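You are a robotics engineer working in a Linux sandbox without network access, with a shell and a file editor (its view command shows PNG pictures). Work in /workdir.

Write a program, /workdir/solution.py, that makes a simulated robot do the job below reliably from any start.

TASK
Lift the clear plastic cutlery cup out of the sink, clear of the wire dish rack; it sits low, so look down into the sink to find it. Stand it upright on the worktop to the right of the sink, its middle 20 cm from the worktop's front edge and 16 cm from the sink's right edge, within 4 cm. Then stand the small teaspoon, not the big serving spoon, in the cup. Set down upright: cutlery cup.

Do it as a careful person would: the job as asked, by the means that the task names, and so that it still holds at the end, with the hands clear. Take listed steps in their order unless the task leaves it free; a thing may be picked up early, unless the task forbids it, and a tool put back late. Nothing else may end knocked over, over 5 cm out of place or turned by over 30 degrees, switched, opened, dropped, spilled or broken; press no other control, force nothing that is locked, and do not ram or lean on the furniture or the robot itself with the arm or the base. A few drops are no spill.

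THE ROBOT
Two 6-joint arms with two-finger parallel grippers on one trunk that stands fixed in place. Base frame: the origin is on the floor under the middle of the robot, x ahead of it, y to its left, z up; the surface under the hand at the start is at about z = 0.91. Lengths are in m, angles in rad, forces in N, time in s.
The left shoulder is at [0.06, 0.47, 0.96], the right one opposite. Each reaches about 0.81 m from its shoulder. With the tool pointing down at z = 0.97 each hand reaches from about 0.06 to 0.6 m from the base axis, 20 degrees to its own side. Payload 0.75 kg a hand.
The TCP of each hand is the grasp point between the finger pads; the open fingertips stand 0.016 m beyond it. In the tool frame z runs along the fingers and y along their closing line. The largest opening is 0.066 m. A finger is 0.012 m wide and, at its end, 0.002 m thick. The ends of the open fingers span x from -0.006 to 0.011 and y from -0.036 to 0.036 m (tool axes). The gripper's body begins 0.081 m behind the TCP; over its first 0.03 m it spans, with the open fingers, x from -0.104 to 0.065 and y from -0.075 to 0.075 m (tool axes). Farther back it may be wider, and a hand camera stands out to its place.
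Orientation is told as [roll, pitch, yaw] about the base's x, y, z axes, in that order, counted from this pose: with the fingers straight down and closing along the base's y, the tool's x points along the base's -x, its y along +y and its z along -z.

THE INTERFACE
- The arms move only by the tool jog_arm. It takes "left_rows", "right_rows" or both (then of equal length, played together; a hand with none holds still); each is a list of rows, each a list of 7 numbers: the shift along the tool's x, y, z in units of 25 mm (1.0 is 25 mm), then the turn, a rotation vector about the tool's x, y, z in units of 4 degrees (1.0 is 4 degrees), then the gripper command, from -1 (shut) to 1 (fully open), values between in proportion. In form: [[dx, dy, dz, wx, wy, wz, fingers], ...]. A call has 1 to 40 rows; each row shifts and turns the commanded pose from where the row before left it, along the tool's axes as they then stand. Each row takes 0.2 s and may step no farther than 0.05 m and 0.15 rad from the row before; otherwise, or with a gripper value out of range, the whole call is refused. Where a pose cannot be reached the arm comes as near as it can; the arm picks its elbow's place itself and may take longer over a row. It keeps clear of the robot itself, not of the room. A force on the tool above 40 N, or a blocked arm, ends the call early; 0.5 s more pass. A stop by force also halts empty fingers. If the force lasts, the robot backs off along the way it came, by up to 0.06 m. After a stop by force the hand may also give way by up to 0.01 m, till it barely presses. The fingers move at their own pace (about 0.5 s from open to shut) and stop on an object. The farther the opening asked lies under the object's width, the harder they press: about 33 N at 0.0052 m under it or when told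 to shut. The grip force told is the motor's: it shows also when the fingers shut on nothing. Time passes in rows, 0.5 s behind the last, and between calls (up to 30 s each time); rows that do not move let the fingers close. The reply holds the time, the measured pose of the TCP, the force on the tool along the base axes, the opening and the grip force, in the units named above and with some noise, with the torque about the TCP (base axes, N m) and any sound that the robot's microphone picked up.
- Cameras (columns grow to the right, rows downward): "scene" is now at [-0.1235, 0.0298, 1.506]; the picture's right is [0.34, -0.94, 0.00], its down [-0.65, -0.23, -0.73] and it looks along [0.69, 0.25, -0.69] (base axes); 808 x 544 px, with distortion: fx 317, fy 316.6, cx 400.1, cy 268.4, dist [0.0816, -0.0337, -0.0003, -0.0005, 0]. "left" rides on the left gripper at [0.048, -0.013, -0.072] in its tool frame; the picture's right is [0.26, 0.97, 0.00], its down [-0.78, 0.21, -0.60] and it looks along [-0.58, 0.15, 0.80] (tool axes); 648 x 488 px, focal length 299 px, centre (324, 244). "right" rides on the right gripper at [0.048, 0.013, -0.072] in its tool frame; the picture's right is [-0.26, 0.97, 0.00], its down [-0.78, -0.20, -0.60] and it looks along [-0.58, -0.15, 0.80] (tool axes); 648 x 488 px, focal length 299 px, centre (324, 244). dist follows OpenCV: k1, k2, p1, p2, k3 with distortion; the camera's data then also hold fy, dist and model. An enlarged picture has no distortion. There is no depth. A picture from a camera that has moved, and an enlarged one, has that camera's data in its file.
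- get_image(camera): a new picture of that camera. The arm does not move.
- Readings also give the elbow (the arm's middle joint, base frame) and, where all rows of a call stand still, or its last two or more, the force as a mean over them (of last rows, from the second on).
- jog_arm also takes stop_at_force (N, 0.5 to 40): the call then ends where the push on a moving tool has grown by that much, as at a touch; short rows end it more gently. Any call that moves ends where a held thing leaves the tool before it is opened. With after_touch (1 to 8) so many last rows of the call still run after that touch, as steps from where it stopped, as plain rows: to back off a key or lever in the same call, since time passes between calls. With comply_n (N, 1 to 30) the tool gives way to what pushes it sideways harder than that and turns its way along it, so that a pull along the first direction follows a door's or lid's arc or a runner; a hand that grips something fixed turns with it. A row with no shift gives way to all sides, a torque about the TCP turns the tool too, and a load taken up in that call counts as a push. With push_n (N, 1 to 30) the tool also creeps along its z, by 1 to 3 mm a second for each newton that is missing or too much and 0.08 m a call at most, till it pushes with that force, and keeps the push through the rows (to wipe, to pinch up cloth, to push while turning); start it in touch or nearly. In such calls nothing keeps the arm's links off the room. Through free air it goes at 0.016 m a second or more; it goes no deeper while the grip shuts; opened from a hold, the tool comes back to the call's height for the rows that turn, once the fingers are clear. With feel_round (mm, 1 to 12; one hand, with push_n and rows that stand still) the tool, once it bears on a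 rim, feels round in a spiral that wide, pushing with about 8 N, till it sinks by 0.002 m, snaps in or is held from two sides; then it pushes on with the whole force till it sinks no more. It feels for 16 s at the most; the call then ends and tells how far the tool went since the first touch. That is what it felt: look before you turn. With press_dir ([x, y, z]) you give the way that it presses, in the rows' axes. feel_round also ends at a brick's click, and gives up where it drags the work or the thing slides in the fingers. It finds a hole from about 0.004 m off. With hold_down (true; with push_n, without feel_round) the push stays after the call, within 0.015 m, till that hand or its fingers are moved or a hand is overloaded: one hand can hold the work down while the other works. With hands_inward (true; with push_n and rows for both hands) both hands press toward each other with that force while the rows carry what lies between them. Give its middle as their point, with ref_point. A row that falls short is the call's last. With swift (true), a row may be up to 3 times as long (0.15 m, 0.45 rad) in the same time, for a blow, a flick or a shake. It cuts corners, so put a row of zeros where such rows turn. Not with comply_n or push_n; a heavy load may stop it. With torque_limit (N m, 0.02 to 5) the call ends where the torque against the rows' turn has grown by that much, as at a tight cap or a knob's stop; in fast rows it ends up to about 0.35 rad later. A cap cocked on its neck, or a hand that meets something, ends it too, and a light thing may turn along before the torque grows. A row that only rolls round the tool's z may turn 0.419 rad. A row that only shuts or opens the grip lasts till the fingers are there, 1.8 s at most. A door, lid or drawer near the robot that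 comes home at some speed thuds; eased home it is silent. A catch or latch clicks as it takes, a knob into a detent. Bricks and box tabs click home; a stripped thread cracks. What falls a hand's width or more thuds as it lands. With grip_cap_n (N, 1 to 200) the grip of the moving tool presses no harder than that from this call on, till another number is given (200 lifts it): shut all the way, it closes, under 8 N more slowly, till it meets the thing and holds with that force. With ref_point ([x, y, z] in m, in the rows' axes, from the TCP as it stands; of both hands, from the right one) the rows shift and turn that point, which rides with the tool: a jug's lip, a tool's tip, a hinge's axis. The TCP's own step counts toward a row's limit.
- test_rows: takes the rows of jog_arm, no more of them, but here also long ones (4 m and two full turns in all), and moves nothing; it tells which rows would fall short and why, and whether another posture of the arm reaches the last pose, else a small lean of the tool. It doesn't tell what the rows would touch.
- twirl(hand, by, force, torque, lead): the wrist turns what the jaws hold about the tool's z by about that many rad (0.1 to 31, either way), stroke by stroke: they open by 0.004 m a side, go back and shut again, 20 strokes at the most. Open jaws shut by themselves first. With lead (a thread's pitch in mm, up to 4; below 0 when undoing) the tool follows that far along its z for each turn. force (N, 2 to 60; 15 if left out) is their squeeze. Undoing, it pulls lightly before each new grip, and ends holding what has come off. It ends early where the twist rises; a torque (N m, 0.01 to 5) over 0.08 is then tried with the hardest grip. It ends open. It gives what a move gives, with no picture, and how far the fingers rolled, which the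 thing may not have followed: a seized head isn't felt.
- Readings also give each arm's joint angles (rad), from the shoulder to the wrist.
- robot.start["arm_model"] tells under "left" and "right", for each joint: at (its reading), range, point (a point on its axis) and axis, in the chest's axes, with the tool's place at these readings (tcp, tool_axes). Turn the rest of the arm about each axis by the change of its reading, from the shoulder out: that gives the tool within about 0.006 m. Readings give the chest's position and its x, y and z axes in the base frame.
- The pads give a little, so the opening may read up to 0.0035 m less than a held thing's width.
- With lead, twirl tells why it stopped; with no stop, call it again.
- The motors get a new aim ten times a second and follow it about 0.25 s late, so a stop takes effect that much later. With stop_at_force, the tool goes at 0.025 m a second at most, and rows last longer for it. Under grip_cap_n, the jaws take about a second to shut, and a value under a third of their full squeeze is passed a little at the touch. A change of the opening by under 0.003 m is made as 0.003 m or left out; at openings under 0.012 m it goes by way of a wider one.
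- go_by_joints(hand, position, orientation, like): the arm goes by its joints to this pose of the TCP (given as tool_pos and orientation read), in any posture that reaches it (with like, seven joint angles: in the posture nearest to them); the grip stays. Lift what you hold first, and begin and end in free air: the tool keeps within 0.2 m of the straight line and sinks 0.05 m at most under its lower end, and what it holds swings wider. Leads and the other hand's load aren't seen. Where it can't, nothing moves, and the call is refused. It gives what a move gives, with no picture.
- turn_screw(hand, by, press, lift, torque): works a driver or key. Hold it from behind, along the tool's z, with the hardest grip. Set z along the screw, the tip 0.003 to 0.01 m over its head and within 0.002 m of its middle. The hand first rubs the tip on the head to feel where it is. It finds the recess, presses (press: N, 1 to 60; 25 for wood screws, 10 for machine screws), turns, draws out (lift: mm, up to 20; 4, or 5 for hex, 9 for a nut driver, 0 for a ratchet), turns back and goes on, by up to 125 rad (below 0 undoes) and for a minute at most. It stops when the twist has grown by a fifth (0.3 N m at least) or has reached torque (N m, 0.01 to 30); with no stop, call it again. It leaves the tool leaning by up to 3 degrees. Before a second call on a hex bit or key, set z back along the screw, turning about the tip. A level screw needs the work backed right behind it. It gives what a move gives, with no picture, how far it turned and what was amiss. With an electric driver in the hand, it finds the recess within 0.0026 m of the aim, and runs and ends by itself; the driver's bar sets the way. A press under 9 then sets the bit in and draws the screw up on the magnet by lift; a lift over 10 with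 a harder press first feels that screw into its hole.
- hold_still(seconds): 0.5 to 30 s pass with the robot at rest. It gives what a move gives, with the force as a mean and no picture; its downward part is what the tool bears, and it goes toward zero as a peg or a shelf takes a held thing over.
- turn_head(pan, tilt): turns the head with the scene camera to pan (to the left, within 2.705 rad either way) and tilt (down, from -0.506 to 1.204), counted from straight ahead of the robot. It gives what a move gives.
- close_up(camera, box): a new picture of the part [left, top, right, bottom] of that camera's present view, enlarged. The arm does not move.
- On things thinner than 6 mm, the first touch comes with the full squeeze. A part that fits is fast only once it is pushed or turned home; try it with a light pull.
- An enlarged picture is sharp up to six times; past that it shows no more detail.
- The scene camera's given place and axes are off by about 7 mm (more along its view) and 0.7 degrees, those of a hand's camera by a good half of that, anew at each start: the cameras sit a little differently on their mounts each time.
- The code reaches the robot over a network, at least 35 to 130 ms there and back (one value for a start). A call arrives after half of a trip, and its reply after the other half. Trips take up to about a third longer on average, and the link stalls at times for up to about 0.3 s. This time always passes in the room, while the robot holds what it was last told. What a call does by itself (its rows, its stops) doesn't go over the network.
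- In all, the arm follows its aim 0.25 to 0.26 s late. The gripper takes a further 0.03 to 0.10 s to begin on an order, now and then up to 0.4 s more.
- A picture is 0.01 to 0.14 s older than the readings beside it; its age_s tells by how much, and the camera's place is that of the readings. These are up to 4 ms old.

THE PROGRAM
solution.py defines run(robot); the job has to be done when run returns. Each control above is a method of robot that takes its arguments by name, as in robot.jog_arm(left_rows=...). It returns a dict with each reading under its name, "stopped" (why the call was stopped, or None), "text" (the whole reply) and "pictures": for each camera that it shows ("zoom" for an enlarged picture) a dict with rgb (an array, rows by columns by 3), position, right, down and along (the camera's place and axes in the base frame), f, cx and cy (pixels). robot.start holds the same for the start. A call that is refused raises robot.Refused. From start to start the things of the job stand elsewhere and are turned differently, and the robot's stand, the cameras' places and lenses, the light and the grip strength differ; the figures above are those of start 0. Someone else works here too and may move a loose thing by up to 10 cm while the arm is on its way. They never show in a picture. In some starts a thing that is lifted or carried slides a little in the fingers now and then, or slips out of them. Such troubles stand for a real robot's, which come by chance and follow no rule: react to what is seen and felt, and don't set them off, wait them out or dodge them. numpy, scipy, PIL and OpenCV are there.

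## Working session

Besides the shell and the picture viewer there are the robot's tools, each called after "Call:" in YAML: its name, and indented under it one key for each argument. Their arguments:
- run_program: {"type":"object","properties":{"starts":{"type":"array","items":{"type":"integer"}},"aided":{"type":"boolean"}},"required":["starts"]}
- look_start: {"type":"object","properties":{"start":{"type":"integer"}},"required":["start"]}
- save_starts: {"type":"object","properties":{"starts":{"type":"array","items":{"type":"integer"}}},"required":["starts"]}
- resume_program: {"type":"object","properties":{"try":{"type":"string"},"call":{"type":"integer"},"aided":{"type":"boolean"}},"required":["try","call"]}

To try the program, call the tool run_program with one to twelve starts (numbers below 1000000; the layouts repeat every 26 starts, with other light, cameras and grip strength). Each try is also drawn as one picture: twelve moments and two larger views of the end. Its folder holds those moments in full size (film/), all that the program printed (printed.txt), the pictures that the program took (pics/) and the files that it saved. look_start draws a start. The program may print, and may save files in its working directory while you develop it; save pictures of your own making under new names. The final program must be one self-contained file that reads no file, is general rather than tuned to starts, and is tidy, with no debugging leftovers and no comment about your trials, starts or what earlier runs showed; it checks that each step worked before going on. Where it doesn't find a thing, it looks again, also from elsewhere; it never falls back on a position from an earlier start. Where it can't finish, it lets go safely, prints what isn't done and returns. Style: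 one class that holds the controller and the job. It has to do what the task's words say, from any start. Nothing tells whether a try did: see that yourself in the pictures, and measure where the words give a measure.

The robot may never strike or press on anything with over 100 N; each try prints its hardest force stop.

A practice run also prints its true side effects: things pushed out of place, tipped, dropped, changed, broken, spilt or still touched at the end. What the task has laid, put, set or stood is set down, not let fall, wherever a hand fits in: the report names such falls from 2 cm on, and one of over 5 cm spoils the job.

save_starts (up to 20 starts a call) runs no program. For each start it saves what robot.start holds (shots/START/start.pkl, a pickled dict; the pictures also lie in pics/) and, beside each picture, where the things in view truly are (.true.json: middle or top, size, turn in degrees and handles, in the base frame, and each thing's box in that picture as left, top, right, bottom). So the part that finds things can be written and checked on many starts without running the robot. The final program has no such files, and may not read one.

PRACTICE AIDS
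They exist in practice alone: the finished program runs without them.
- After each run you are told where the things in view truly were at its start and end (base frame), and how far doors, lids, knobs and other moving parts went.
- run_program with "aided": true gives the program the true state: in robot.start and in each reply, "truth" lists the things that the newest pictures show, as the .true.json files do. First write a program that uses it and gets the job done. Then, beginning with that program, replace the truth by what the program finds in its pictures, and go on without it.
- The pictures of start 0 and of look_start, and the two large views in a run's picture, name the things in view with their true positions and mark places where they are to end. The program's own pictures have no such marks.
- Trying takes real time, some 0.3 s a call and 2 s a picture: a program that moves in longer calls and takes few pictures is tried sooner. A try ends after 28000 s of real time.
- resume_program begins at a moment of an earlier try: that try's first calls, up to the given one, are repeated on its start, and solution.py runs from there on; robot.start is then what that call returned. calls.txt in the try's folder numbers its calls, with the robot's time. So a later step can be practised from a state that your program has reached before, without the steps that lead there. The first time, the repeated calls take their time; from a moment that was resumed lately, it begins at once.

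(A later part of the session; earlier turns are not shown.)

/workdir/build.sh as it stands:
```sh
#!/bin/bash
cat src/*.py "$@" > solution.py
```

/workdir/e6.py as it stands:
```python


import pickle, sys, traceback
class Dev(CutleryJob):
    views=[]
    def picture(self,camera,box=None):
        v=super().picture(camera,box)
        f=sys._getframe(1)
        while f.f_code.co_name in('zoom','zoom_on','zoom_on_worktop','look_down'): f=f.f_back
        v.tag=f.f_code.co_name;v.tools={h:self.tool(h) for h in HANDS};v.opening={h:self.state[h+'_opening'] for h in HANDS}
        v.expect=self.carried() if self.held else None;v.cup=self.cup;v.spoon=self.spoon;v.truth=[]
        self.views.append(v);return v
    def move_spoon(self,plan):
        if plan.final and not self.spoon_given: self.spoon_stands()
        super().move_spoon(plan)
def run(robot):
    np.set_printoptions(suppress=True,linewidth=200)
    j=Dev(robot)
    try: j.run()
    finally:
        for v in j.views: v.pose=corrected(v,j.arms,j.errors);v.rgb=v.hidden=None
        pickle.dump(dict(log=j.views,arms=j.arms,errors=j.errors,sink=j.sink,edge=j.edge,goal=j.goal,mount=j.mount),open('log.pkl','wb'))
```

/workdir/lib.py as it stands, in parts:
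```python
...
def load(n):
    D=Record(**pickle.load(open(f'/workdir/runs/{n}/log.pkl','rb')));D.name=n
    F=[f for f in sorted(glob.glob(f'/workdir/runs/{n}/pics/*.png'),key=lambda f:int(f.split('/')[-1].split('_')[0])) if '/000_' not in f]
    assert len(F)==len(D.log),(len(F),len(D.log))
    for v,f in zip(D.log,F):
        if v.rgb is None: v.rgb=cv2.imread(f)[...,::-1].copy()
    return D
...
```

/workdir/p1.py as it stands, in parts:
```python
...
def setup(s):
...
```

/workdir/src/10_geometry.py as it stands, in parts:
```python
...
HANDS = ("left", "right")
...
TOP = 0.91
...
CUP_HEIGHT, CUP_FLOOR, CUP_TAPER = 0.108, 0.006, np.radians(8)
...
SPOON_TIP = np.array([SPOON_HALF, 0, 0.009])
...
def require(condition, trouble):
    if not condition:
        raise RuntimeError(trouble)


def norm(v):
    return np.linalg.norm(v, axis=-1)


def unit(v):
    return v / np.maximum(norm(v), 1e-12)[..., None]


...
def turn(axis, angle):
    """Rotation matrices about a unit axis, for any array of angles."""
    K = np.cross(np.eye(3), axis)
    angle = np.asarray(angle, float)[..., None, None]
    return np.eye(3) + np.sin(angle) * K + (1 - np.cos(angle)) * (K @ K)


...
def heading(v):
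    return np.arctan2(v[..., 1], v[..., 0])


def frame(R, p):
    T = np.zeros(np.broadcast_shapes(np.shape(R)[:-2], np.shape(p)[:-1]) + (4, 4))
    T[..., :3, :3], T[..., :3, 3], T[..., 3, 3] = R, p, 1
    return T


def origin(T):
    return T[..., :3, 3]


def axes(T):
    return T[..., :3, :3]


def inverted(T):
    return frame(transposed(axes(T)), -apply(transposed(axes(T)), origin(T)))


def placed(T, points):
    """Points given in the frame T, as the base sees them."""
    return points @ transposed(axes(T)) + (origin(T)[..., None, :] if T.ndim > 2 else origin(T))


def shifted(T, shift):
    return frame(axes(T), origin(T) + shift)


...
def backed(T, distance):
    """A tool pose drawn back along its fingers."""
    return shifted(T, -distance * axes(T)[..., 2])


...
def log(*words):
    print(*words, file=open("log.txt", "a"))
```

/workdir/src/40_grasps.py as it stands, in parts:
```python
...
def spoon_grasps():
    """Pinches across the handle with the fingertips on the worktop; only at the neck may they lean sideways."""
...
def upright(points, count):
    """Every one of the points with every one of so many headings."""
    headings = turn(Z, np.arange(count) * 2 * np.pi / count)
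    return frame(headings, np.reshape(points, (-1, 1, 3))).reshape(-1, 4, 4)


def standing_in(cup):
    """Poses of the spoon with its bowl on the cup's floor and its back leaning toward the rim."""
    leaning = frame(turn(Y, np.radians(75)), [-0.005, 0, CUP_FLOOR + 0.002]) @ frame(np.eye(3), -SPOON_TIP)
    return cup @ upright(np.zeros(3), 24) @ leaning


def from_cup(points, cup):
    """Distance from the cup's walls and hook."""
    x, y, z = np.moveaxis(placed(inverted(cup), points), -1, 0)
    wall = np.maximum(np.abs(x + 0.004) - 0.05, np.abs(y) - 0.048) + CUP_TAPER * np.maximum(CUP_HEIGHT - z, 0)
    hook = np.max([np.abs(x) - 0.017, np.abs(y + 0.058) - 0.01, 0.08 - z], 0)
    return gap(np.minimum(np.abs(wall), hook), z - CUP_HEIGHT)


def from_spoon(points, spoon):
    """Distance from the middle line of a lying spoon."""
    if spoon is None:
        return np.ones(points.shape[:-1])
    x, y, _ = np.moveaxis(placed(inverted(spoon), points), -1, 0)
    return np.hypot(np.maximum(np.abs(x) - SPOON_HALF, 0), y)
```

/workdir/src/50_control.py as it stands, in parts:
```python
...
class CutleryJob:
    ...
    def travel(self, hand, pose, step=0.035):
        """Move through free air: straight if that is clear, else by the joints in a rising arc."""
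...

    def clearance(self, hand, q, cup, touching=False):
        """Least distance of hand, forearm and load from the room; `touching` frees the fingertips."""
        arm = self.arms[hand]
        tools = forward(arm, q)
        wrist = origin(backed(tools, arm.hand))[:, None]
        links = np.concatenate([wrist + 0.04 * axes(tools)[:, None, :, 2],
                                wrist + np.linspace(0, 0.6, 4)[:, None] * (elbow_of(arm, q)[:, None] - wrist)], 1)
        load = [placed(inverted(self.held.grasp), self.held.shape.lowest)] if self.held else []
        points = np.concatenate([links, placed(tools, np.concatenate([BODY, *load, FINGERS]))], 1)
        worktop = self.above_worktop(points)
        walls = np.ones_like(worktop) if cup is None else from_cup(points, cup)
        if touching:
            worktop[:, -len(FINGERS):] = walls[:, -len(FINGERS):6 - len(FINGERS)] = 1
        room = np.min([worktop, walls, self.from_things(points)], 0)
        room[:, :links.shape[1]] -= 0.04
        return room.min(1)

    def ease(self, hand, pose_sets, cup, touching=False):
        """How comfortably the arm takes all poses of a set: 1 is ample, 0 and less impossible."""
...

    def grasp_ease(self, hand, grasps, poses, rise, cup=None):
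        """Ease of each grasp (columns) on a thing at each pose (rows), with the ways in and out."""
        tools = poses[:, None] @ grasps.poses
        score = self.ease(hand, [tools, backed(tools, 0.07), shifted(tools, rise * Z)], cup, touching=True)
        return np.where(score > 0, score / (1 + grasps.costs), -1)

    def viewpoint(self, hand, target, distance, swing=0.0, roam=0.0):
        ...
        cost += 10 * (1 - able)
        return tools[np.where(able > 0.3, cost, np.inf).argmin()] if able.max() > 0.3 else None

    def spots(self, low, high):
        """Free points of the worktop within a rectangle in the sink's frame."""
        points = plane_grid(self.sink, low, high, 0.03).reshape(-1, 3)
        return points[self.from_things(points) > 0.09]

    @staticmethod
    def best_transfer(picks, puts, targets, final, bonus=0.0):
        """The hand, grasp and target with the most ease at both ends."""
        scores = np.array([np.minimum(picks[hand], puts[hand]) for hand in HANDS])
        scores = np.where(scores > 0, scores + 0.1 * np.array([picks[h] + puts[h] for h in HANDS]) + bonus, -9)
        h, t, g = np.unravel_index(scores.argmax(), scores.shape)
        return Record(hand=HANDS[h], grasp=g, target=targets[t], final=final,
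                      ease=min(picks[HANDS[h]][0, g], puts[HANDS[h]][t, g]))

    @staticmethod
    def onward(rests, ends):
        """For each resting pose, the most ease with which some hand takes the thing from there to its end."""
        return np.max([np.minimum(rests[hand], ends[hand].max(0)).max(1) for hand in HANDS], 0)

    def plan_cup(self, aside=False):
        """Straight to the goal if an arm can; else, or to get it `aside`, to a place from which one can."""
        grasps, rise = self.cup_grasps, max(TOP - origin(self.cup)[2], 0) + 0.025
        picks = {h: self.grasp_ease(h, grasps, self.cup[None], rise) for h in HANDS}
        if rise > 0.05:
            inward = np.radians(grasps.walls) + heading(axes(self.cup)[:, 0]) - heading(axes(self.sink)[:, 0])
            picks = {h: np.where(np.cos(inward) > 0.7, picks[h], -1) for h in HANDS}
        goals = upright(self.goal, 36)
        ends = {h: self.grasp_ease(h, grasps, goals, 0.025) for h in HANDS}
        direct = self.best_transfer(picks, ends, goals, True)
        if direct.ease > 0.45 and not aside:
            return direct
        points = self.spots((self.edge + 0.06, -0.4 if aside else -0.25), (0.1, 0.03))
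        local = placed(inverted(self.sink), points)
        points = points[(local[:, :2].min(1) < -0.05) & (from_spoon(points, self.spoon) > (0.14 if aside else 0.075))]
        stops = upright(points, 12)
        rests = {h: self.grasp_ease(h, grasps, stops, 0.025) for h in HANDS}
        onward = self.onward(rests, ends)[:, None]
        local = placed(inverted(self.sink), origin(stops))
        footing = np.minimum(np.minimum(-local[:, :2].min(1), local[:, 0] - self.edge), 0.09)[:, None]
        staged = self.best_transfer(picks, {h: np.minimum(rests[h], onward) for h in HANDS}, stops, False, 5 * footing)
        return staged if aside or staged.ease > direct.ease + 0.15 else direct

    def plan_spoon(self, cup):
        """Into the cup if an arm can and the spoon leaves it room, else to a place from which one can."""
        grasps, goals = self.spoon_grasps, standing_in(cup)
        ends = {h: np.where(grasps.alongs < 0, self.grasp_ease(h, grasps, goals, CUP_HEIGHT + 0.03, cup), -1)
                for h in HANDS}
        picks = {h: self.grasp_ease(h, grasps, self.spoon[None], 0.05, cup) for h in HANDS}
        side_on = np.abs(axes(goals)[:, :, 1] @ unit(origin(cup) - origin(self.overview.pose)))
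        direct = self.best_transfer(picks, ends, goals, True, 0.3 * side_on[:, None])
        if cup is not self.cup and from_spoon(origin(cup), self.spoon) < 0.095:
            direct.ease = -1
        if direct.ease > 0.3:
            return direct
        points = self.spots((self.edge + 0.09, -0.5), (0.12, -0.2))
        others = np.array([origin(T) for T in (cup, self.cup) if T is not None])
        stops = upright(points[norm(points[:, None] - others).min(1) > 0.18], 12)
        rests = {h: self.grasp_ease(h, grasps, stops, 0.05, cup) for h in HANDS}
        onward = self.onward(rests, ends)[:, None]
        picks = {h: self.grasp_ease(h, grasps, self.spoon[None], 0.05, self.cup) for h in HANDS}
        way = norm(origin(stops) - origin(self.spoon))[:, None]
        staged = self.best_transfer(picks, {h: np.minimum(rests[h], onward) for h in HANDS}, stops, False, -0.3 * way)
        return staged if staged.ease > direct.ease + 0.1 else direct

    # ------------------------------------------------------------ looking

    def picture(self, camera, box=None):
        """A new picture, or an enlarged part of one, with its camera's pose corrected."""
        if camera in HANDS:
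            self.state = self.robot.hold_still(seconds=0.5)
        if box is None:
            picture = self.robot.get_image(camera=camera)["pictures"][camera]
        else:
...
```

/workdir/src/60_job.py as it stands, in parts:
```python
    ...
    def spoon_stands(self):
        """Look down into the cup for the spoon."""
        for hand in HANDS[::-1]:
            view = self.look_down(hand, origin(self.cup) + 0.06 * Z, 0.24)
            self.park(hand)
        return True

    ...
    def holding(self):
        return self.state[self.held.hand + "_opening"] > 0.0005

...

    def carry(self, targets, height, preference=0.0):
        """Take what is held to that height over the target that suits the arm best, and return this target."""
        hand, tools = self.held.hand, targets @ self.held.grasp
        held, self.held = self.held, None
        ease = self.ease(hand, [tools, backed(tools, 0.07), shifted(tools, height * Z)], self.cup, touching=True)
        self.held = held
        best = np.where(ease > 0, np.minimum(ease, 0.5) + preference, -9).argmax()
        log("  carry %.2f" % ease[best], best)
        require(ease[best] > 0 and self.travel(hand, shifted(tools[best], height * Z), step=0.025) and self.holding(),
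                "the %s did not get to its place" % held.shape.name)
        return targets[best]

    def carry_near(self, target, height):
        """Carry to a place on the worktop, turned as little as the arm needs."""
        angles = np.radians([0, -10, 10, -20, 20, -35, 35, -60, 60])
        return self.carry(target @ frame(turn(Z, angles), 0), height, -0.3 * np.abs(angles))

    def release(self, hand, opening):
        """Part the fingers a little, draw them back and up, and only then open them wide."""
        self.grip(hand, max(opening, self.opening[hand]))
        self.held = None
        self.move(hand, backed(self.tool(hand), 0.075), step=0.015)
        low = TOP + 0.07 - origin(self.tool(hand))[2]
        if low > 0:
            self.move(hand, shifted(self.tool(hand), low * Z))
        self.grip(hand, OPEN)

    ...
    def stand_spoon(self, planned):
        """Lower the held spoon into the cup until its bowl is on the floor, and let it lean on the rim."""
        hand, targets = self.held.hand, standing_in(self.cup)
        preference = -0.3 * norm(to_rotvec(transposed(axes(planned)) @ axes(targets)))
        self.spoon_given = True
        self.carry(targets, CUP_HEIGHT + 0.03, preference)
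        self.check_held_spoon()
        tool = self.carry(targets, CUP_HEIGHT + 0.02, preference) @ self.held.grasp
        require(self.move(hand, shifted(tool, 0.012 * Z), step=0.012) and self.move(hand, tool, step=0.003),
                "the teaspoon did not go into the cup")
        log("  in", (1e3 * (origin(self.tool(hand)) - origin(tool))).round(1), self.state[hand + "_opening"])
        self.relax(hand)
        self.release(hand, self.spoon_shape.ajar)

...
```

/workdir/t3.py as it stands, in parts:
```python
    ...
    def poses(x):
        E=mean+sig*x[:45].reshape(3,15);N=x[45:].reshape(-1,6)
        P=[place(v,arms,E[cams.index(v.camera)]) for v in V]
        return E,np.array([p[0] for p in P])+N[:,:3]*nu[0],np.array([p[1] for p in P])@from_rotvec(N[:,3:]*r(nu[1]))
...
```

```bash
cd /workdir && cat > p2.py <<'EOF'
from p1 import *
G=spoon_grasps();m=G.alongs<0
for s in (0,2,6,3,5,9,10,15,7):
    j,st=setup(s);cup=frame(turn(Z,1.),j.goal);o=[]
    for lam,off in((15,.005),(5,.011),(-8,-.005)):
        P=cup@upright(np.zeros(3),24)@frame(turn(Y,np.radians(90-lam)),[-off,0,.008])@frame(np.eye(3),-SPOON_TIP)
        for sw in(0,15,30,None):
            O=P if sw is None else shifted(P@frame(np.eye(3),SPOON_TIP)@frame(turn(Y,np.radians(sw)),0)@frame(np.eye(3),-SPOON_TIP),.133*Z)
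            T=P[:,None]@G.poses[m];e=np.max([j.ease(h,[T,backed(T,.07),O[:,None]@G.poses[m]],cup,True).max(0) for h in HANDS],0)
            o.append('%.2f'%e.max())
        o.append('|')
    print(s,st[:2].round(2),' '.join(o))
EOF
python p2.py
```

```text
0 [0. 0.] 0.96 1.00 1.00 1.00 | 1.00 1.00 1.00 1.00 | 0.92 0.99 0.99 0.99 |
2 [ 0.05 -0.05] 1.00 1.00 1.00 1.00 | 1.00 1.00 1.00 1.00 | 0.92 0.92 0.92 0.92 |
6 [ 0.  -0.1] 1.00 1.00 1.00 1.00 | 1.00 1.00 1.00 1.00 | 0.92 0.92 0.92 0.92 |
3 [0.  0.2] 1.00 1.00 1.00 1.00 | 1.00 1.00 1.00 1.00 | 0.99 0.99 0.99 0.99 |
5 [0.  0.1] 0.80 1.00 1.00 1.00 | 0.90 1.00 1.00 1.00 | 0.99 0.99 0.99 0.99 |
9 [0.05 0.15] 0.79 1.00 1.00 1.00 | 0.94 1.00 1.00 1.00 | 0.94 0.99 0.99 0.99 |
10 [0.1 0.2] 0.53 1.00 1.00 1.00 | 0.98 1.00 1.00 1.00 | 0.91 0.99 0.99 0.99 |
15 [0.05 0.05] 0.58 1.00 0.99 1.00 | 0.76 1.00 1.00 1.00 | 0.92 0.99 0.99 0.99 |
7 [0.1 0.1] 0.23 0.64 0.61 0.66 | 0.60 0.90 0.90 0.90 | 0.58 0.95 0.95 0.95 |
```

```bash
cd /workdir && python - <<'EOF'
s=open('src/40_grasps.py').read()
a=s.index('def standing_in');b=s.index('def from_cup')
s=s[:a]+'''def standing_in(cup):
    """Poses of the spoon with its bowl on the cup's floor and its back leaning toward the rim."""
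    return np.concatenate([cup @ upright(np.zeros(3), 24) @ frame(turn(Y, np.radians(90 - lean)), [-off, 0, CUP_FLOOR + 0.002])
                           @ frame(np.eye(3), -SPOON_TIP) for lean, off in ((15, 0.005), (7, 0.01))])


def entering(spoons):
    """The same with the bowl over the rim and the handle swung back toward the hand."""
    R = turn(Y, np.radians(20))
    return shifted(spoons @ frame(R, SPOON_TIP - R @ SPOON_TIP), (CUP_HEIGHT + 0.025) * Z)


'''+s[b:]
open('src/40_grasps.py','w').write(s)
s=open('src/50_control.py').read()
s=s.replace('''    def grasp_ease(self, hand, grasps, poses, rise, cup=None):
        """Ease of each grasp (columns) on a thing at each pose (rows), with the ways in and out."""
        tools = poses[:, None] @ grasps.poses
        score = self.ease(hand, [tools, backed(tools, 0.07), shifted(tools, rise * Z)], cup, touching=True)
        return np.where(score > 0, score / (1 + grasps.costs), -1)
''','''    def eases(self, grasps, poses, raised, cup=None):
        """For each hand, the ease of each grasp (columns) on a thing at each pose (rows) and raised from there."""
        tools = np.reshape(poses, (-1, 1, 4, 4)) @ grasps.poses
        ways = [tools, backed(tools, 0.07), np.reshape(raised, (-1, 1, 4, 4)) @ grasps.poses]
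        scores = np.array([self.ease(hand, ways, cup, touching=True) for hand in HANDS])
        return np.where(scores > 0, scores / (1 + grasps.costs), -1)
''')
a=s.index("    @staticmethod\n    def best_transfer");b=s.index("    # ------------------------------------------------------------ looking")
s=s[:a]+'''    @staticmethod
    def best_transfer(picks, puts, targets, final, bonus=0.0):
        """The hand, grasp and target with the most ease at both ends."""
        ease = np.minimum(picks, puts)
        h, t, g = np.unravel_index(np.where(ease > 0, ease + 0.1 * (picks + puts) + bonus, -9).argmax(), ease.shape)
        return Record(hand=HANDS[h], grasp=g, target=targets[t], final=final, ease=ease[h, t, g])

    @staticmethod
    def with_onward(rests, ends):
        """The eases at resting poses, each no more than that of going on from there to the end."""
        onward = np.minimum(rests, ends.max(1, keepdims=True)).max((0, 2))
        return np.minimum(rests, onward[:, None])

    def plan_cup(self, aside=False):
        """Straight to the goal if an arm can; else, or to get it `aside`, to a place from which one can."""
        grasps, depth = self.cup_grasps, TOP - origin(self.cup)[2]
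        picks = self.eases(grasps, self.cup, shifted(self.cup, (depth + 0.025) * Z))
        if depth > 0.01:
            outward = np.radians(grasps.walls) + heading(axes(self.cup)[:, 0]) - heading(axes(self.sink)[:, 0])
            picks = np.where(np.cos(outward) > 0.7, picks, -1)
        goals = upright(self.goal, 36)
        ends = self.eases(grasps, goals, shifted(goals, 0.025 * Z))
        direct = self.best_transfer(picks, ends, goals, True)
        if direct.ease > 0.45 and not aside:
            return direct
        points = self.spots((self.edge + 0.06, -0.4 if aside else -0.25), (0.1, 0.03))
        local = placed(inverted(self.sink), points)
        points = points[(local[:, :2].min(1) < -0.05) & (from_spoon(points, self.spoon) > (0.14 if aside else 0.075))]
        stops = upright(points, 12)
        rests = self.with_onward(self.eases(grasps, stops, shifted(stops, 0.025 * Z)), ends)
        local = placed(inverted(self.sink), origin(stops))
        footing = np.minimum(np.minimum(-local[:, :2].min(1), local[:, 0] - self.edge), 0.09)
        staged = self.best_transfer(picks, rests, stops, False, 5 * footing[:, None])
        return staged if aside or staged.ease > direct.ease + 0.15 else direct

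    def plan_spoon(self, cup):
        """Into the cup if an arm can and the spoon leaves it room, else to a place from which one can."""
        grasps, goals, raised = self.spoon_grasps, standing_in(cup), shifted(self.spoon, 0.05 * Z)
        ends = np.where(grasps.alongs < 0, self.eases(grasps, goals, entering(goals), cup), -1)
        side_on = np.abs(axes(goals)[:, :, 1] @ unit(origin(cup) - origin(self.overview.pose)))
        bonus = 0.3 * side_on + axes(goals)[:, 2, 0]
        direct = self.best_transfer(self.eases(grasps, self.spoon, raised, cup), ends, goals, True, bonus[:, None])
        if cup is not self.cup and from_spoon(origin(cup), self.spoon) < 0.095:
            direct.ease = -1
        if direct.ease > 0.3:
            return direct
        points = self.spots((self.edge + 0.09, -0.5), (0.12, -0.2))
        cups = np.array([origin(T) for T in (cup, self.cup) if T is not None])
        stops = upright(points[norm(points[:, None] - cups).min(1) > 0.18], 12)
        rests = self.with_onward(self.eases(grasps, stops, shifted(stops, 0.05 * Z), cup), ends)
        way = norm(origin(stops) - origin(self.spoon))
        staged = self.best_transfer(self.eases(grasps, self.spoon, raised, self.cup), rests, stops, False, -0.3 * way[:, None])
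        return staged if staged.ease > direct.ease + 0.1 else direct

'''+s[b:]
s=s.replace('''    def clearance(self, hand, q, cup, touching=False):
        """Least distance of hand, forearm and load from the room; `touching` frees the fingertips."""''','''    def clearance(self, hand, q, cup, touching=False):
        """Least distance of hand, forearm and load from the room; `touching` frees fingertips and load."""''')
s=s.replace("if self.held else []","if self.held and not touching else []")
open('src/50_control.py','w').write(s)
s=open('src/60_job.py').read()
a=s.index("    def carry(self");b=s.index("    def release")
s=s[:a]+'''    def carry(self, targets, raised, preference):
        """Take what is held over the target that suits the arm best, and return this target."""
        hand, tools, overs = self.held.hand, targets @ self.held.grasp, raised @ self.held.grasp
        ease = self.ease(hand, [tools, backed(tools, 0.07), overs], self.cup, touching=True)
        best = np.where(ease > 0, np.minimum(ease, 0.5) + preference, -9).argmax()
        log("  carry %.2f" % ease[best], best)
        require(ease[best] > 0 and self.travel(hand, overs[best], step=0.025) and self.holding(),
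                "the %s did not get to its place" % self.held.shape.name)
        return targets[best]

    def carry_over(self, target, height):
        """Carry to that height over a place on the worktop, turned as little as the arm needs."""
        angles = np.radians([0, -10, 10, -20, 20, -35, 35, -60, 60])
        targets = target @ frame(turn(Z, angles), 0)
        return self.carry(targets, shifted(targets, height * Z), -0.3 * np.abs(angles))

'''+s[b:]
s=s.replace("carry_near","carry_over")
s=s.replace("self.carry(targets, CUP_HEIGHT + 0.03, preference)","self.carry(targets, entering(targets), preference)").replace("self.carry(targets, CUP_HEIGHT + 0.02, preference)","self.carry(targets, entering(targets), preference)")
open('src/60_job.py','w').write(s)
EOF
python p1.py | awk '{print}' | cut -c1-250 | sed -e 's/| C [^|]*//g'
```

```text
0 [0. 0.] 1.8s SP r 0.75 L0 (0.005, 0)>[ 0.34 -0.24] 0 | IN r 0.75 L30 (-0.04, 0)>[ 0.46 -0.06] -100 side0.70 True
1 [0. 0.] 1.7s SP r 0.50 L15 (0.005, -27)>[ 0.43 -0.27] 60 | IN r 0.75 L30 (-0.04, 0)>[ 0.46 -0.06] -100 side0.70 True
2 [ 0.05 -0.05] 1.7s SP r 0.71 L30 (-0.04, 0)>[ 0.46 -0.27] 0 | IN r 0.75 L30 (-0.04, 0)>[ 0.45 -0.06] -95 side0.73 True
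3 [0.  0.2] 0.9s SP r 0.75 L30 (0.005, 0)>[ 0.34 -0.24] -30 | IN l 0.75 L30 (-0.04, 0)>[ 0.45 -0.12] 85 side0.67 True
4 [0. 0.] 1.7s SP r 0.75 L0 (0.005, 0)>[ 0.34 -0.24] 0 | IN r 0.75 L30 (-0.04, 0)>[ 0.46 -0.06] -100 side0.70 True
5 [0.  0.1] 0.2s C l 0.52 L-16 0>[ 0.45 -0.09] 80 | IN l 0.74 L30 (-0.04, 0)>[ 0.45 -0.12] 95 side0.69 True
6 [ 0.  -0.1] 1.9s SP r 0.75 L0 (0.005, 0)>[ 0.43 -0.27] 0 | IN r 0.75 L30 (-0.04, 0)>[ 0.46 -0.06] -105 side0.71 True
7 [0.1 0.1] 1.2s SP r 0.50 L-15 (0.005, 0)>[ 0.4  -0.34] 120 | IN r 0.51 L15 (-0.04, 0)>[ 0.47 -0.06] -120 side0.64 True
8 [0. 0.] 0.8s C l 0.95 L-8 0>[0.34 0.  ] 90 | IN r 0.75 L30 (-0.04, 0)>[ 0.46 -0.06] -100 side0.70 True
9 [0.05 0.15] 0.8s SP r 0.75 L-30 (0.005, 0)>[ 0.34 -0.24] -60 | IN l 0.74 L30 (-0.04, 0)>[ 0.46 -0.12] 105 side0.72 True
10 [0.1 0.2] 1.1s SP r 0.66 L15 (0.005, 14)>[ 0.34 -0.27] -60 | IN l 0.74 L30 (-0.04, 0)>[ 0.46 -0.12] 105 side0.75 True
11 [0.  0.1] 0.2s C l 0.52 L-16 0>[ 0.45 -0.09] 80 | IN r 0.74 L30 (-0.04, 0)>[ 0.46 -0.06] -100 side0.68 True
12 [0. 0.] 1.8s SP r 0.75 L0 (0.005, 0)>[ 0.46 -0.3 ] 0 | IN r 0.75 L30 (-0.04, 0)>[ 0.46 -0.06] -100 side0.70 True
13 [0. 0.] 1.8s SP r 0.75 L0 (0.005, 0)>[ 0.43 -0.27] 0 | IN r 0.75 L30 (-0.04, 0)>[ 0.46 -0.06] -100 side0.70 True
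14 [0.  0.2] 0.2s C l 0.98 L0 0>[ 0.45 -0.09] 10 | IN r 0.45 L15 (-0.04, 0)>[ 0.45 -0.06] -95 side0.67 True
15 [0.05 0.05] 1.4s SP r 0.67 L0 (0.005, -14)>[ 0.46 -0.27] 90 | IN r 0.70 L30 (-0.04, 0)>[ 0.46 -0.06] -105 side0.71 True
16 [0.   0.05] 0.6s C l 0.95 L-8 0>[ 0.34 -0.06] 60 | IN r 0.75 L30 (-0.04, 0)>[ 0.46 -0.06] -100 side0.69 True
17 [0.1 0.1] 0.5s C l 0.34 L8 0>[ 0.34 -0.03] 0 | IN r 0.51 L15 (-0.04, 0)>[ 0.47 -0.06] -120 side0.64 True
18 [0.1 0.1] 1.2s SP r 0.50 L-30 (0.005, 0)>[ 0.37 -0.27] 120 | IN r 0.51 L15 (-0.04, 0)>[ 0.47 -0.06] -120 side0.64 True
19 [0.  0.1] 0.2s C l 0.52 L-16 0>[ 0.45 -0.09] 80 | IN r 0.53 L30 (-0.04, 0)>[ 0.46 -0.06] -100 side0.68 True
20 [0.1 0.1] 0.5s C l 0.34 L8 0>[ 0.34 -0.03] 0 | IN r 0.51 L15 (-0.04, 0)>[ 0.47 -0.06] -120 side0.64 True
21 [0.05 0.05] 0.7s C l 0.83 L0 0>[ 0.34 -0.03] 30 | IN r 0.74 L30 (-0.04, 0)>[ 0.47 -0.06] -120 side0.65 True
22 [0.1 0.1] 0.5s C l 0.34 L8 0>[ 0.34 -0.03] 0 | IN r 0.38 L15 (-0.04, 0)>[ 0.47 -0.06] -120 side0.64 True
23 [0.1 0.1] 1.2s SP r 0.50 L-30 (0.005, 0)>[ 0.37 -0.27] 120 | IN r 0.51 L15 (-0.04, 0)>[ 0.47 -0.06] -120 side0.64 True
24 [0. 0.] 1.8s SP r 0.75 L0 (0.005, 0)>[ 0.43 -0.27] 0 | IN r 0.75 L30 (-0.04, 0)>[ 0.46 -0.06] -100 side0.70 True
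25 [0.05 0.05] 0.7s C l 0.83 L0 0>[ 0.34 -0.03] 30 | IN r 0.51 L30 (-0.04, 0)>[ 0.46 -0.06] -105 side0.71 True
```

```bash
cd /workdir && ./build.sh e6.py && python -c "import ast;ast.parse(open('solution.py').read())" && python -m pyflakes solution.py 2>/dev/null | head
```

```text
(no output)
```

Call:
run_program:
  starts: [27,34,36]

```text
start 27: the program ran to its end; ended at 475 s after 257 calls; force stops 0; side effects: none; picture: runs/009_start27/film.png
truly, at the start (base frame, m): cutlery cup middle [0.468, 0.162, 0.709], turned -95.0 degrees; right worktop top [0.58, -0.63, 0.91], turned -90.0 degrees; teaspoon middle [0.547, -0.088, 0.917], turned 108.0 degrees; dishwasher power button middle [0.292, -0.205, 0.771], slid to -0.0 (shut 0.0, open 0.002); dishwasher program dial middle [0.283, -0.265, 0.777], turned to 0.0 degrees (shut 0.0, open 240.0); green mug middle [0.601, -0.246, 0.955], turned -120.0 degrees
truly, at the end (base frame, m): cutlery cup middle [0.446, -0.088, 0.964], turned -39.0 degrees; right worktop top [0.58, -0.63, 0.91], turned -90.0 degrees; teaspoon middle [0.433, -0.041, 0.978], turned -87.0 degrees; side plate middle [0.65, -0.65, 0.92], turned -90.0 degrees; cream bowl middle [0.64, -0.41, 0.932], turned -90.0 degrees; measuring jug middle [0.88, -0.53, 0.982], turned -70.0 degrees; juice glass middle [0.8, -0.31, 0.956], turned -90.0 degrees; fork middle [0.64, -0.885, 0.921], turned 11.0 degrees; green mug middle [0.601, -0.246, 0.955], turned -120.0 degrees; dishwasher start button middle [0.292, -0.545, 0.771], slid to -0.0 (shut 0.0, open 0.002); colander middle [0.93, -0.8, 0.972], turned -90.0 degrees; right cupboard drawer middle [0.523, -0.915, 0.788], slid to 0.0 (shut 0.0, open 0.555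); tumbler middle [0.97, -0.35, 0.956], turned -90.0 degrees
truly, parts that move: dishwasher power button slides from 0 (shut) to 2 (open) mm: -0 at the start, -0 to -0 on the way, -0 at the end; dishwasher program dial turns from 0 (shut) to 240 (open) degrees: 0 at the start, 0 to 0 on the way, 0 at the end; dishwasher start button slides from 0 (shut) to 2 (open) mm: -0 at the start, -0 to -0 on the way, -0 at the end; disposer button slides from 0 (shut) to 5 (open) mm: -0 at the start, -0 to -0 on the way, -0 at the end; tap lever turns from 0 (shut) to 30 (open) degrees: -0 at the start, -0 to -0 on the way, -0 at the end; right sink cupboard door turns from 0 (shut) to 108 (open) degrees: 0 at the start, 0 to 0 on the way, 0 at the end; right cupboard drawer slides from 0 (shut) to 555 (open) mm: 0 at the start, 0 to 0 on the way, 0 at the end
Setback: the fingers did not get down to the spoon
Setback: the teaspoon is no longer where it was
Setback: the teaspoon is no longer where it was
Setback: the teaspoon is no longer where it was
Setback: the teaspoon is no longer where it was
Setback: the teaspoon is no longer where it was
Setback: no way to the teaspoon
Setback: no way to the teaspoon
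Not done: standing the teaspoon in the cup.

start 34: the program crashed; ended at 496 s after 276 calls; force stops 0; side effects: none; picture: runs/009_start34/film.png
truly, at the start (base frame, m): cutlery cup middle [0.468, 0.162, 0.709], turned -95.0 degrees; right worktop top [0.58, -0.63, 0.91], turned -90.0 degrees; teaspoon middle [0.345, -0.297, 0.917], turned 69.0 degrees; dishwasher power button middle [0.292, -0.205, 0.771], slid to -0.0 (shut 0.0, open 0.002); dishwasher program dial middle [0.283, -0.265, 0.777], turned to 0.0 degrees (shut 0.0, open 240.0); green mug middle [0.601, -0.246, 0.955], turned -120.0 degrees
truly, at the end (base frame, m): cutlery cup middle [0.339, -0.339, 0.964], turned -90.0 degrees; right worktop top [0.58, -0.63, 0.91], turned -90.0 degrees; teaspoon middle [0.369, -0.316, 0.98], turned 178.0 degrees; dishwasher start button middle [0.292, -0.545, 0.771], slid to -0.0 (shut 0.0, open 0.002); side plate middle [0.65, -0.65, 0.92], turned -90.0 degrees; cream bowl middle [0.64, -0.41, 0.932], turned -90.0 degrees
truly, parts that move: dishwasher power button slides from 0 (shut) to 2 (open) mm: -0 at the start, -0 to -0 on the way, -0 at the end; dishwasher program dial turns from 0 (shut) to 240 (open) degrees: 0 at the start, 0 to 0 on the way, 0 at the end; dishwasher start button slides from 0 (shut) to 2 (open) mm: -0 at the start, -0 to -0 on the way, -0 at the end; disposer button slides from 0 (shut) to 5 (open) mm: -0 at the start, -0 to -0 on the way, -0 at the end; tap lever turns from 0 (shut) to 30 (open) degrees: -0 at the start, -0 to -0 on the way, -0 at the end; right sink cupboard door turns from 0 (shut) to 108 (open) degrees: 0 at the start, 0 to 0 on the way, 0 at the end; temperature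 collar turns from 0 (shut) to 90 (open) degrees: -0 at the start, -0 to -0 on the way, -0 at the end; tap spout turns from 0 (shut) to 60 (open) degrees: 0 at the start, 0 to 0 on the way, 0 at the end
Setback: the cutlery cup is no longer where it was
Traceback (most recent call last):
  File "solution.py", line 1348, in run
    try: j.run()
         ~~~~~^^
  File "solution.py", line 1314, in run
    if self.next_step():
       ~~~~~~~~~~~~~~^^
  File "solution.py", line 1294, in next_step
    plan = None if self.spoon is None else self.plan_spoon(frame(np.eye(3), self.goal))
                                           ~~~~~~~~~~~~~~~^^^^^^^^^^^^^^^^^^^^^^^^^^^^^
  File "solution.py", line 922, in plan_spoon
    staged = self.best_transfer(self.eases(grasps, self.spoon, raised, self.cup), rests, stops, False, -0.3 * way[:, None])
  File "solution.py", line 875, in best_transfer
    h, t, g = np.unravel_index(np.where(ease > 0, ease + 0.1 * (picks + puts) + bonus, -9).argmax(), ease.shape)
                               ~~~~~~~~~~~~~~~~~~~~~~~~~~~~~~~~~~~~~~~~~~~~~~~~~~~~~~~~~~~~~~~~~~^^
ValueError: attempt to get argmax of an empty sequence

start 36: the program ran to its end; ended at 952 s after 642 calls; force stops 0; side effects: none; picture: runs/009_start36/film.png
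truly, at the start (base frame, m): cutlery cup middle [0.568, 0.362, 0.709], turned -95.0 degrees; right worktop top [0.68, -0.43, 0.91], turned -90.0 degrees; teaspoon middle [0.512, -0.11, 0.917], turned 15.0 degrees; dishwasher program dial middle [0.383, -0.065, 0.777], turned to 0.0 degrees (shut 0.0, open 240.0); dishwasher power button middle [0.392, -0.005, 0.771], slid to -0.0 (shut 0.0, open 0.002); green mug middle [0.701, -0.046, 0.955], turned -120.0 degrees
truly, at the end (base frame, m): cutlery cup middle [0.444, 0.016, 0.964], turned -30.0 degrees; right worktop top [0.68, -0.43, 0.91], turned -90.0 degrees; teaspoon middle [0.428, 0.021, 0.962], turned 18.0 degrees; dishwasher power button middle [0.392, -0.005, 0.771], slid to -0.0 (shut 0.0, open 0.002); green mug middle [0.701, -0.046, 0.955], turned -120.0 degrees; dishwasher program dial middle [0.383, -0.065, 0.777], turned to 0.0 degrees (shut 0.0, open 240.0); serving spoon middle [0.47, -0.758, 0.916], turned -90.0 degrees; plastic lid middle [0.85, 0.1, 0.915], turned -90.0 degrees; cream bowl middle [0.74, -0.21, 0.932], turned -90.0 degrees
truly, parts that move: dishwasher program dial turns from 0 (shut) to 240 (open) degrees: 0 at the start, 0 to 0 on the way, 0 at the end; dishwasher power button slides from 0 (shut) to 2 (open) mm: -0 at the start, -0 to -0 on the way, -0 at the end; dishwasher start button slides from 0 (shut) to 2 (open) mm: -0 at the start, -0 to -0 on the way, -0 at the end; disposer button slides from 0 (shut) to 5 (open) mm: -0 at the start, -0 to -0 on the way, -0 at the end; tap lever turns from 0 (shut) to 30 (open) degrees: -0 at the start, -0 to -0 on the way, -0 at the end; right sink cupboard door turns from 0 (shut) to 108 (open) degrees: 0 at the start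, 0 to 0 on the way, 0 at the end; right cupboard drawer slides from 0 (shut) to 555 (open) mm: 0 at the start, 0 to 0 on the way, 0 at the end
Setback: the fingers missed the teaspoon
Setback: the fingers did not get down to the spoon
Setback: the fingers missed the teaspoon
Not done: placing the cutlery cup and standing the teaspoon in it.
```

```bash
cd /workdir && cat > lg.sh <<'EOF'
#!/bin/bash
# compact log view
python - "$@" <<'PY'
import sys,re
t=open(f'/workdir/runs/{sys.argv[1]}/log.txt').read()
t=re.sub(r'\n    settle (\S+)',r' s\1',t);t=t.replace('cutlery cup','cup').replace('teaspoon','sp');t=re.sub(r' +',' ',t).replace('. ',' ').replace('.]',']').replace('[ ','[')
t=re.sub(r'\n (?!find cup)',' |',t)
L=t.split('\n');a,b=(int(x) for x in (sys.argv[2:]+['0','999'])[:2]) if len(sys.argv)>2 else (0,999)
print('\n'.join(L[a:b]))
PY
EOF
chmod +x lg.sh; ./lg.sh 009_start27 0 22; echo; ./lg.sh 009_start34 0 26; echo;  ./lg.sh 009_start36 0 30
```

```text
matches 36 of 9
edges -0.153 [-0.12 -0.119 -0.119 -0.118]
goal [0.4541 -0.0911 0.91 ] t 52
 find cup scene 0.32 0.29 [0.5 -0.221 0.911] -14 |find sp scene 1.12 1.23 [0.552 -0.096 0.91 ] 107
SPOON right 0.50 False 65 [[0.0, -0.469, -0.883], [0.001, 0.004, 0.02]] [0.462 -0.281 0.91 ] t 52 |hover 1.40 0.93 [-2 1 0 3 -1 1] s1.5 s1.1 s0.5 |table [0.3 -2 2.6] |shut 0.0018 |carry 1.00 0 s1.6 s3.0 s2.3 s2.2 |down [2 1.7 0.7]
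 find cup scene 0.33 0.29 [0.5 -0.221 0.911] -14 |find sp scene 1.03 1.16 [0.46 -0.277 0.912] 101 |sink 0.71 0.72 [0.481 0.165 0.661]
CUP left 0.95 False 12 [0.315 0.001 0.91 ] t 115 |hover 0.77 0.72 [1 2 -2 1 0 0] |shut 0.0013 |held cup 0.51 1.02 [1 -1 -2 -0 -1 -0] |carry 1.00 0 |held cup 0.52 0.46 [1 -1 -2 -1 1 1] |carry 0.91 0 s2.4 s1.5 s3.1 s3.4 s-1.0 |down [-0.9 -0 0.2]
 find cup scene 0.60 0.50 [0.31 -0.001 0.91 ] 60 |find sp scene 1.03 1.18 [0.459 -0.277 0.912] 100
CUP right 0.95 True 16 [0.454 -0.091 0.91 ] t 164 |hover 0.57 0.89 [0 -2 -0 1 0 -0] |shut 0.0013 |held cup 0.44 0.38 [1 1 -1 0 0 0] |carry 1.00 0 |held cup 0.40 0.46 [2 -10 -4 -3 0 -0] |carry 1.00 0 s3.7 s0.3 |down [1.4 -0.6 6.1]
 find cup scene 0.52 0.52 [0.44 -0.083 0.911] 50 |find sp scene 1.03 1.17 [0.459 -0.276 0.912] 101
SPOON right 0.75 True 10 [[0.5, 0.0, -0.866], [-0.044, 0.0, 0.018]] [0.446 -0.051 0.983] t 231 |hover 1.30 1.00 [-2 2 1 17 -1 3] s2.0 s1.3 s0.0 |table [0.3 0.2 2.1] |shut 0.0070 |carry 1.00 14 |cup below 0.48 0.93 [0 -1 1 1 0 0] |held spoon 1.06 0.80 [3 2 2 14 -1 1] |carry 1.00 14 |in [-2.1 0.7 1.1] 0.007
 find cup scene 0.48 0.46 [0.44 -0.083 0.911] 51 |find sp scene 0.79 0.83 [0.632 -0.576 0.909] -172
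SPOON right 0.11 False 49 [[-0.259, 0.0, -0.966], [0.003, 0.0, 0.018]] [0.46 -0.431 0.91 ] t 278 |hover 0.74 0.88 [13 -11 -0 -3 13 -160]
SETBACK the fingers did not get down to the spoon
 find cup scene 0.47 0.46 [0.44 -0.083 0.912] 51 |find sp scene 0.77 0.87 [0.632 -0.573 0.911] -176
SPOON right 0.11 False 51 [[-0.259, -0.234, -0.937], [0.003, 0.002, 0.02]] [0.46 -0.431 0.91 ] t 301
travel right [0.016 0.018 0.008 0.004 0.005 0.005 0.006] [0.226 0.008] |hover 0.88 0.71 [41 1 -1 3 -0 26]
SETBACK the sp is no longer where it was
travel right [0.016 0.017 0.006 0.006 0.007 0.006 0.006] [0.009 0.224]
 find cup scene 0.43 0.45 [0.441 -0.083 0.911] 51 |find sp scene 0.79 0.85 [0.633 -0.574 0.91 ] -176
SPOON right 0.05 False 50 [[-0.259, -0.234, -0.937], [0.011, 0.002, 0.019]] [0.46 -0.431 0.91 ] t 323
travel right [0.015 0.017 0.009 0.01 0.006 0.002 0.002] [0.226 0.01 ] |hover 0.72 1.00 [63 3 0 2 -6 -135]

matches 36 of 9
edges -0.138 [-0.118 -0.123 -0.119 -0.116 -0.111 -0.119]
goal [0.4518 -0.09 0.91 ] t 51
 find cup scene 0.33 0.29 [0.498 -0.219 0.911] -13 |find sp scene 1.05 1.05 [0.343 -0.301 0.91 ] 66 |sink 0.69 0.69 [0.476 0.168 0.658]
CUP left 0.93 False 10 [0.342 0.001 0.91 ] t 67 |hover 0.73 0.76 [0 1 1 1 -0 0] |shut 0.0010 |held cup 0.48 0.96 [1 1 -1 -0 -0 0] |carry 1.00 0 |held cup 0.57 0.60 [1 -1 -2 -1 0 0] |carry 1.00 0 s1.6 s0.7 |down [-0.6 1.3 3.7]
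 find cup scene 0.51 0.51 [0.339 0.005 0.912] 61 |find sp scene 1.04 1.05 [0.343 -0.301 0.91 ] 66
CUP right 0.93 True 18 [0.452 -0.09 0.91 ] t 113 |hover 0.48 0.90 [1 -4 1 0 0 -0] |shut 0.0010 |held cup 0.53 0.31 [2 2 1 -0 0 0] |carry 1.00 0 |held cup 0.47 0.45 [-2 3 2 0 0 0] |carry 1.00 0 s4.3 s0.7 |down [-0.9 0.4 3.6]
 find cup scene 0.39 0.37 [0.456 -0.091 0.91 ] 30 |find sp scene 1.05 1.05 [0.344 -0.301 0.91 ] 67 |sink 0.39 0.38 [0.455 0.224 0.65 ] |sink 0.44 0.43 [0.486 0.15 0.612] |sink 0.39 0.37 [0.743 0.248 0.658] |sink 0.40 0.39 [0.525 0.387 0.599]
 find cup right 0.45 0.45 [0.454 -0.093 0.911] 30
CUP right 0.93 True 18 [0.452 -0.09 0.91 ] t 209 |hover 0.47 0.90 [0 1 1 0 0 -0] |shut 0.0010 |held cup 0.45 0.46 [-2 4 0 0 1 0] |carry 1.00 0 |held cup 0.44 0.43 [-0 0 1 -0 -0 0] |carry 1.00 0 s1.3 s-0.4 |down [-0.8 0.9 8.3]
 find cup scene 0.37 0.36 [0.455 -0.088 0.91 ] 27 |find sp scene 1.06 1.05 [0.344 -0.301 0.91 ] 67 |sink 0.36 0.39 [0.462 0.34 0.695] |sink 0.43 0.42 [0.486 0.152 0.613] |sink 0.38 0.41 [0.514 0.129 0.606] |sink 0.39 0.38 [0.505 0.387 0.599]
 find cup right 0.44 0.44 [0.452 -0.089 0.91 ] 27
CUP right 0.93 True 18 [0.452 -0.09 0.91 ] t 298 |hover 0.56 0.45 [-61 58 0 -0 0 -0]
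SETBACK the cup is no longer where it was
 find cup scene 0.49 0.48 [0.367 -0.063 0.912] 27 |find sp scene 1.05 1.06 [0.344 -0.301 0.91 ] 67
CUP right 0.93 True 19 [0.452 -0.09 0.91 ] t 309 |hover 0.53 0.76 [4 -2 0 1 -0 -0] |shut 0.0010 |held cup 0.45 0.23 [2 0 1 -1 -0 1] |carry 1.00 0 |held cup 0.54 0.62 [2 3 -2 1 -0 1] |carry 1.00 0 s3.1 s2.6 s2.6 s1.5 s2.3 s0.9 |down [-2.3 2.4 -1.9]
 find cup scene 0.49 0.52 [0.448 -0.086 0.91 ] 80 |find sp scene 1.06 1.06 [0.344 -0.301 0.91 ] 67
SPOON right 0.73 True 10 [[0.5, 0.0, -0.866], [-0.044, 0.0, 0.018]] [0.453 -0.055 0.983] t 397 |hover 1.05 1.00 [-2 1 -0 -4 -1 1] s2.6 s1.3 s1.5 s0.3 |table [0.1 -2 -0.2] |shut 0.0077 |carry 0.97 12 |cup below 0.51 0.91 [-0 -0 0 0 -0 0] |held spoon 1.03 0.80 [-1 7 -2 23 0 1] |carry 0.92 12 |in [-1.9 1.3 -0.3] 0.0073
 find cup scene 0.46 0.48 [0.447 -0.086 0.911] 81 |find sp scene 1.07 1.09 [0.537 -0.054 0.911] -171
CUP right 0.97 False 14 [0.34 -0.329 0.91 ] t 442 |hover 0.45 0.88 [-1 -4 1 1 0 -0] |shut 0.0010 |held cup 0.33 0.55 [1 -2 4 -1 -1 -0] |carry 1.00 0 |held cup 0.40 0.79 [-2 1 -4 0 1 -0] |carry 1.00 0 s3.0 s2.4 s1.5 s2.0 s0.6 |down [0.6 -2 -0.1]
 find cup scene 0.51 0.49 [0.339 -0.329 0.913] 0 |find sp scene 1.05 1.06 [0.475 -0.374 0.911] 148


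matches 36 of 9
edges -0.126 [-0.119 -0.118 -0.118 -0.119 -0.119]
goal [0.5521 0.1159 0.91 ] t 53
 find cup scene 0.36 0.33 [0.523 0.283 0.91 ] -145 |find sp scene 0.98 1.00 [0.504 -0.112 0.91 ] 13
SPOON right 0.66 False 72 [[0.259, 0.234, -0.937], [0.007, -0.002, 0.02]] [0.441 -0.073 0.91 ] t 53 |hover 1.11 0.89 [4 2 1 4 -1 1] s2.8 s1.6 s-0.2 |table [0 0.1 2.3] |shut 0.0048 |carry 1.00 0 s2.1 s2.1 s2.7 s2.4 |down [-2.1 1.5 0.1]
 find cup scene 0.35 0.34 [0.522 0.283 0.91 ] -144 |find sp scene 0.98 1.09 [0.439 -0.073 0.911] -63 |sink 0.69 0.67 [0.574 0.374 0.654]
CUP left 0.48 False 14 [0.442 0.087 0.91 ] t 115 |hover 0.72 0.74 [-1 0 2 1 0 -0] |shut 0.0014 |held cup 0.41 1.02 [-1 0 2 1 1 0] |carry 1.00 0 |held cup 0.52 0.82 [4 -3 -7 -3 0 -1] |carry 1.00 0 s1.2 s1.5 s1.2 s0.4 |down [0.3 -0.4 3.3]
 find cup scene 0.51 0.52 [0.437 0.087 0.912] 30 |find sp scene 0.96 1.10 [0.438 -0.072 0.912] -63
CUP left 0.95 True 44 [0.552 0.116 0.91 ] t 161 |hover 0.54 0.68 [6 -1 0 1 -1 -0] |shut 0.0014 |held cup 0.49 1.09 [-7 0 2 1 3 1] |carry 0.90 0 |held cup 0.50 0.80 [4 -3 -5 0 -1 0] |carry 1.00 0 s0.7 |down [-0.3 0.1 10.3]
 find cup scene 0.53 0.49 [0.556 0.109 0.91 ] 99 |find sp scene 0.99 1.09 [0.439 -0.073 0.911] -63
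SPOON left 0.74 True 10 [[0.5, 0.0, -0.866], [-0.044, 0.0, 0.018]] [0.569 0.08 0.983] t 227 |hover 1.12 1.00 [6 -0 1 -13 -1 0] s1.0 s2.3 s3.8 s0.5 |table [2.2 0.3 1 ] |shut 0.0071 |carry 0.93 1 |cup below 0.58 0.88 [4 1 -0 -0 -1 0] |held spoon 1.37 0.83 [-0 -3 -1 -17 -1 -0] |carry 0.95 1 |in [1.2 -0.2 2.3] 0.0068
 find cup scene 0.48 0.47 [0.555 0.109 0.91 ] 100 |find sp scene 0.79 0.93 [0.703 -0.375 0.911] -164
SPOON right 0.15 False 47 [[-0.5, 0.407, -0.765], [0.008, -0.006, 0.022]] [0.47 -0.133 0.91 ] t 272 |hover 0.87 1.00 [-7 -2 -0 16 -2 5] s-0.4 |table [-2 -2 10.1]
SETBACK the fingers missed the sp
 find cup scene 0.52 0.54 [0.55 0.111 0.911] 100 |find sp scene 0.78 0.86 [0.696 -0.369 0.91 ] -155
SPOON right 0.03 False 47 [[-0.5, 0.407, -0.765], [0.008, -0.006, 0.022]] [0.529 -0.224 0.91 ] t 305 |hover 0.83 0.98 [8 3 -0 -5 29 -146]
SETBACK the fingers did not get down to the spoon
 find cup scene 0.53 0.54 [0.549 0.11 0.911] 100 |find sp scene 0.78 0.87 [0.696 -0.368 0.91 ] -155
CUP left 0.95 False 44 [0.441 0.027 0.91 ] t 328 |hover 0.55 0.75 [2 -4 1 1 -1 -0] |shut 0.0014 |held cup 0.46 0.75 [-3 -4 -3 1 2 1] |carry 1.00 0 |held cup 0.39 1.04 [5 -13 -6 -3 2 -1] |carry 1.00 0 s3.2 s2.1 s2.3 s3.1 s3.4 s-0.4 |down [-1.1 -1.9 -3.6]
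 find cup scene 0.51 0.50 [0.42 0.033 0.91 ] 60 |find sp scene 0.78 0.84 [0.697 -0.368 0.91 ] -155
CUP left 0.95 True 44 [0.552 0.116 0.91 ] t 376 |hover 0.49 0.71 [3 -2 1 1 -1 -0] |shut 0.0014 |held cup 0.38 1.01 [6 -9 -5 -1 -1 0] |carry 0.90 0 |held cup 0.44 0.88 [-11 -3 5 -1 3 -0] |carry 0.81 0 s0.3 |down [-1.7 -2.1 3.2]
 find cup scene 0.50 0.49 [0.541 0.115 0.909] 89 |find sp scene 0.77 0.86 [0.697 -0.367 0.91 ] -155
CUP left 0.95 False 44 [0.441 0.027 0.91 ] t 417 |hover 0.54 0.62 [0 3 0 1 -1 0] |shut 0.0014 |held cup 0.48 0.81 [-4 -3 -2 1 2 1] |carry 1.00 0 |held cup 0.39 0.98 [2 -3 0 -1 -0 -0] |carry 1.00 0 s2.4 s1.3 s2.5 s2.3 s1.9 s-0.0 |down [0.6 0.9 -4 ]
 find cup scene 0.53 0.52 [0.432 0.028 0.91 ] 59 |find sp scene 0.77 0.84 [0.697 -0.367 0.91 ] -154
CUP left 0.95 True 44 [0.552 0.116 0.91 ] t 463 |hover 0.48 0.68 [3 -2 1 1 -1 -0] |shut 0.0014 |held cup 0.46 0.95 [1 -2 1 0 2 1] |carry 0.94 0 |held cup 0.49 0.80 [-1 -2 -4 1 0 -0] |carry 1.00 0 s1.1 s3.9 s3.1 s0.1 |down [-0.2 0.2 1.8]
 find cup scene 0.51 0.49 [0.554 0.117 0.909] 92 |find sp scene 0.78 0.84 [0.697 -0.367 0.91 ] -154
CUP left 0.95 False 44 [0.441 0.027 0.91 ] t 510 |hover 0.56 0.64 [-0 2 0 1 -1 0] |shut 0.0014 |held cup 0.53 0.81 [-4 -3 -3 1 2 0] |carry 1.00 0 |held cup 0.39 0.98 [3 -3 0 -1 -0 0] |carry 1.00 0 s1.4 s3.2 s2.5 s2.9 s1.7 s0.4 |down [0.3 -1.3 -4 ]
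 find cup scene 0.51 0.52 [0.432 0.026 0.91 ] 60 |find sp scene 0.77 0.86 [0.696 -0.369 0.91 ] -155
CUP left 0.95 True 44 [0.552 0.116 0.91 ] t 558 |hover 0.48 0.70 [3 -3 0 1 -1 -0] |shut 0.0014 |held cup 0.44 0.91 [3 5 5 2 -1 0] |carry 1.00 0 |held cup 0.48 0.82 [-7 -8 -6 -1 4 -0] |carry 0.97 0 s2.3 s1.9 s2.1 s0.6 |down [0.8 1.4 1.4]
 find cup scene 0.50 0.51 [0.555 0.119 0.909] 91 |find sp scene 0.78 0.86 [0.698 -0.366 0.911] -155
```

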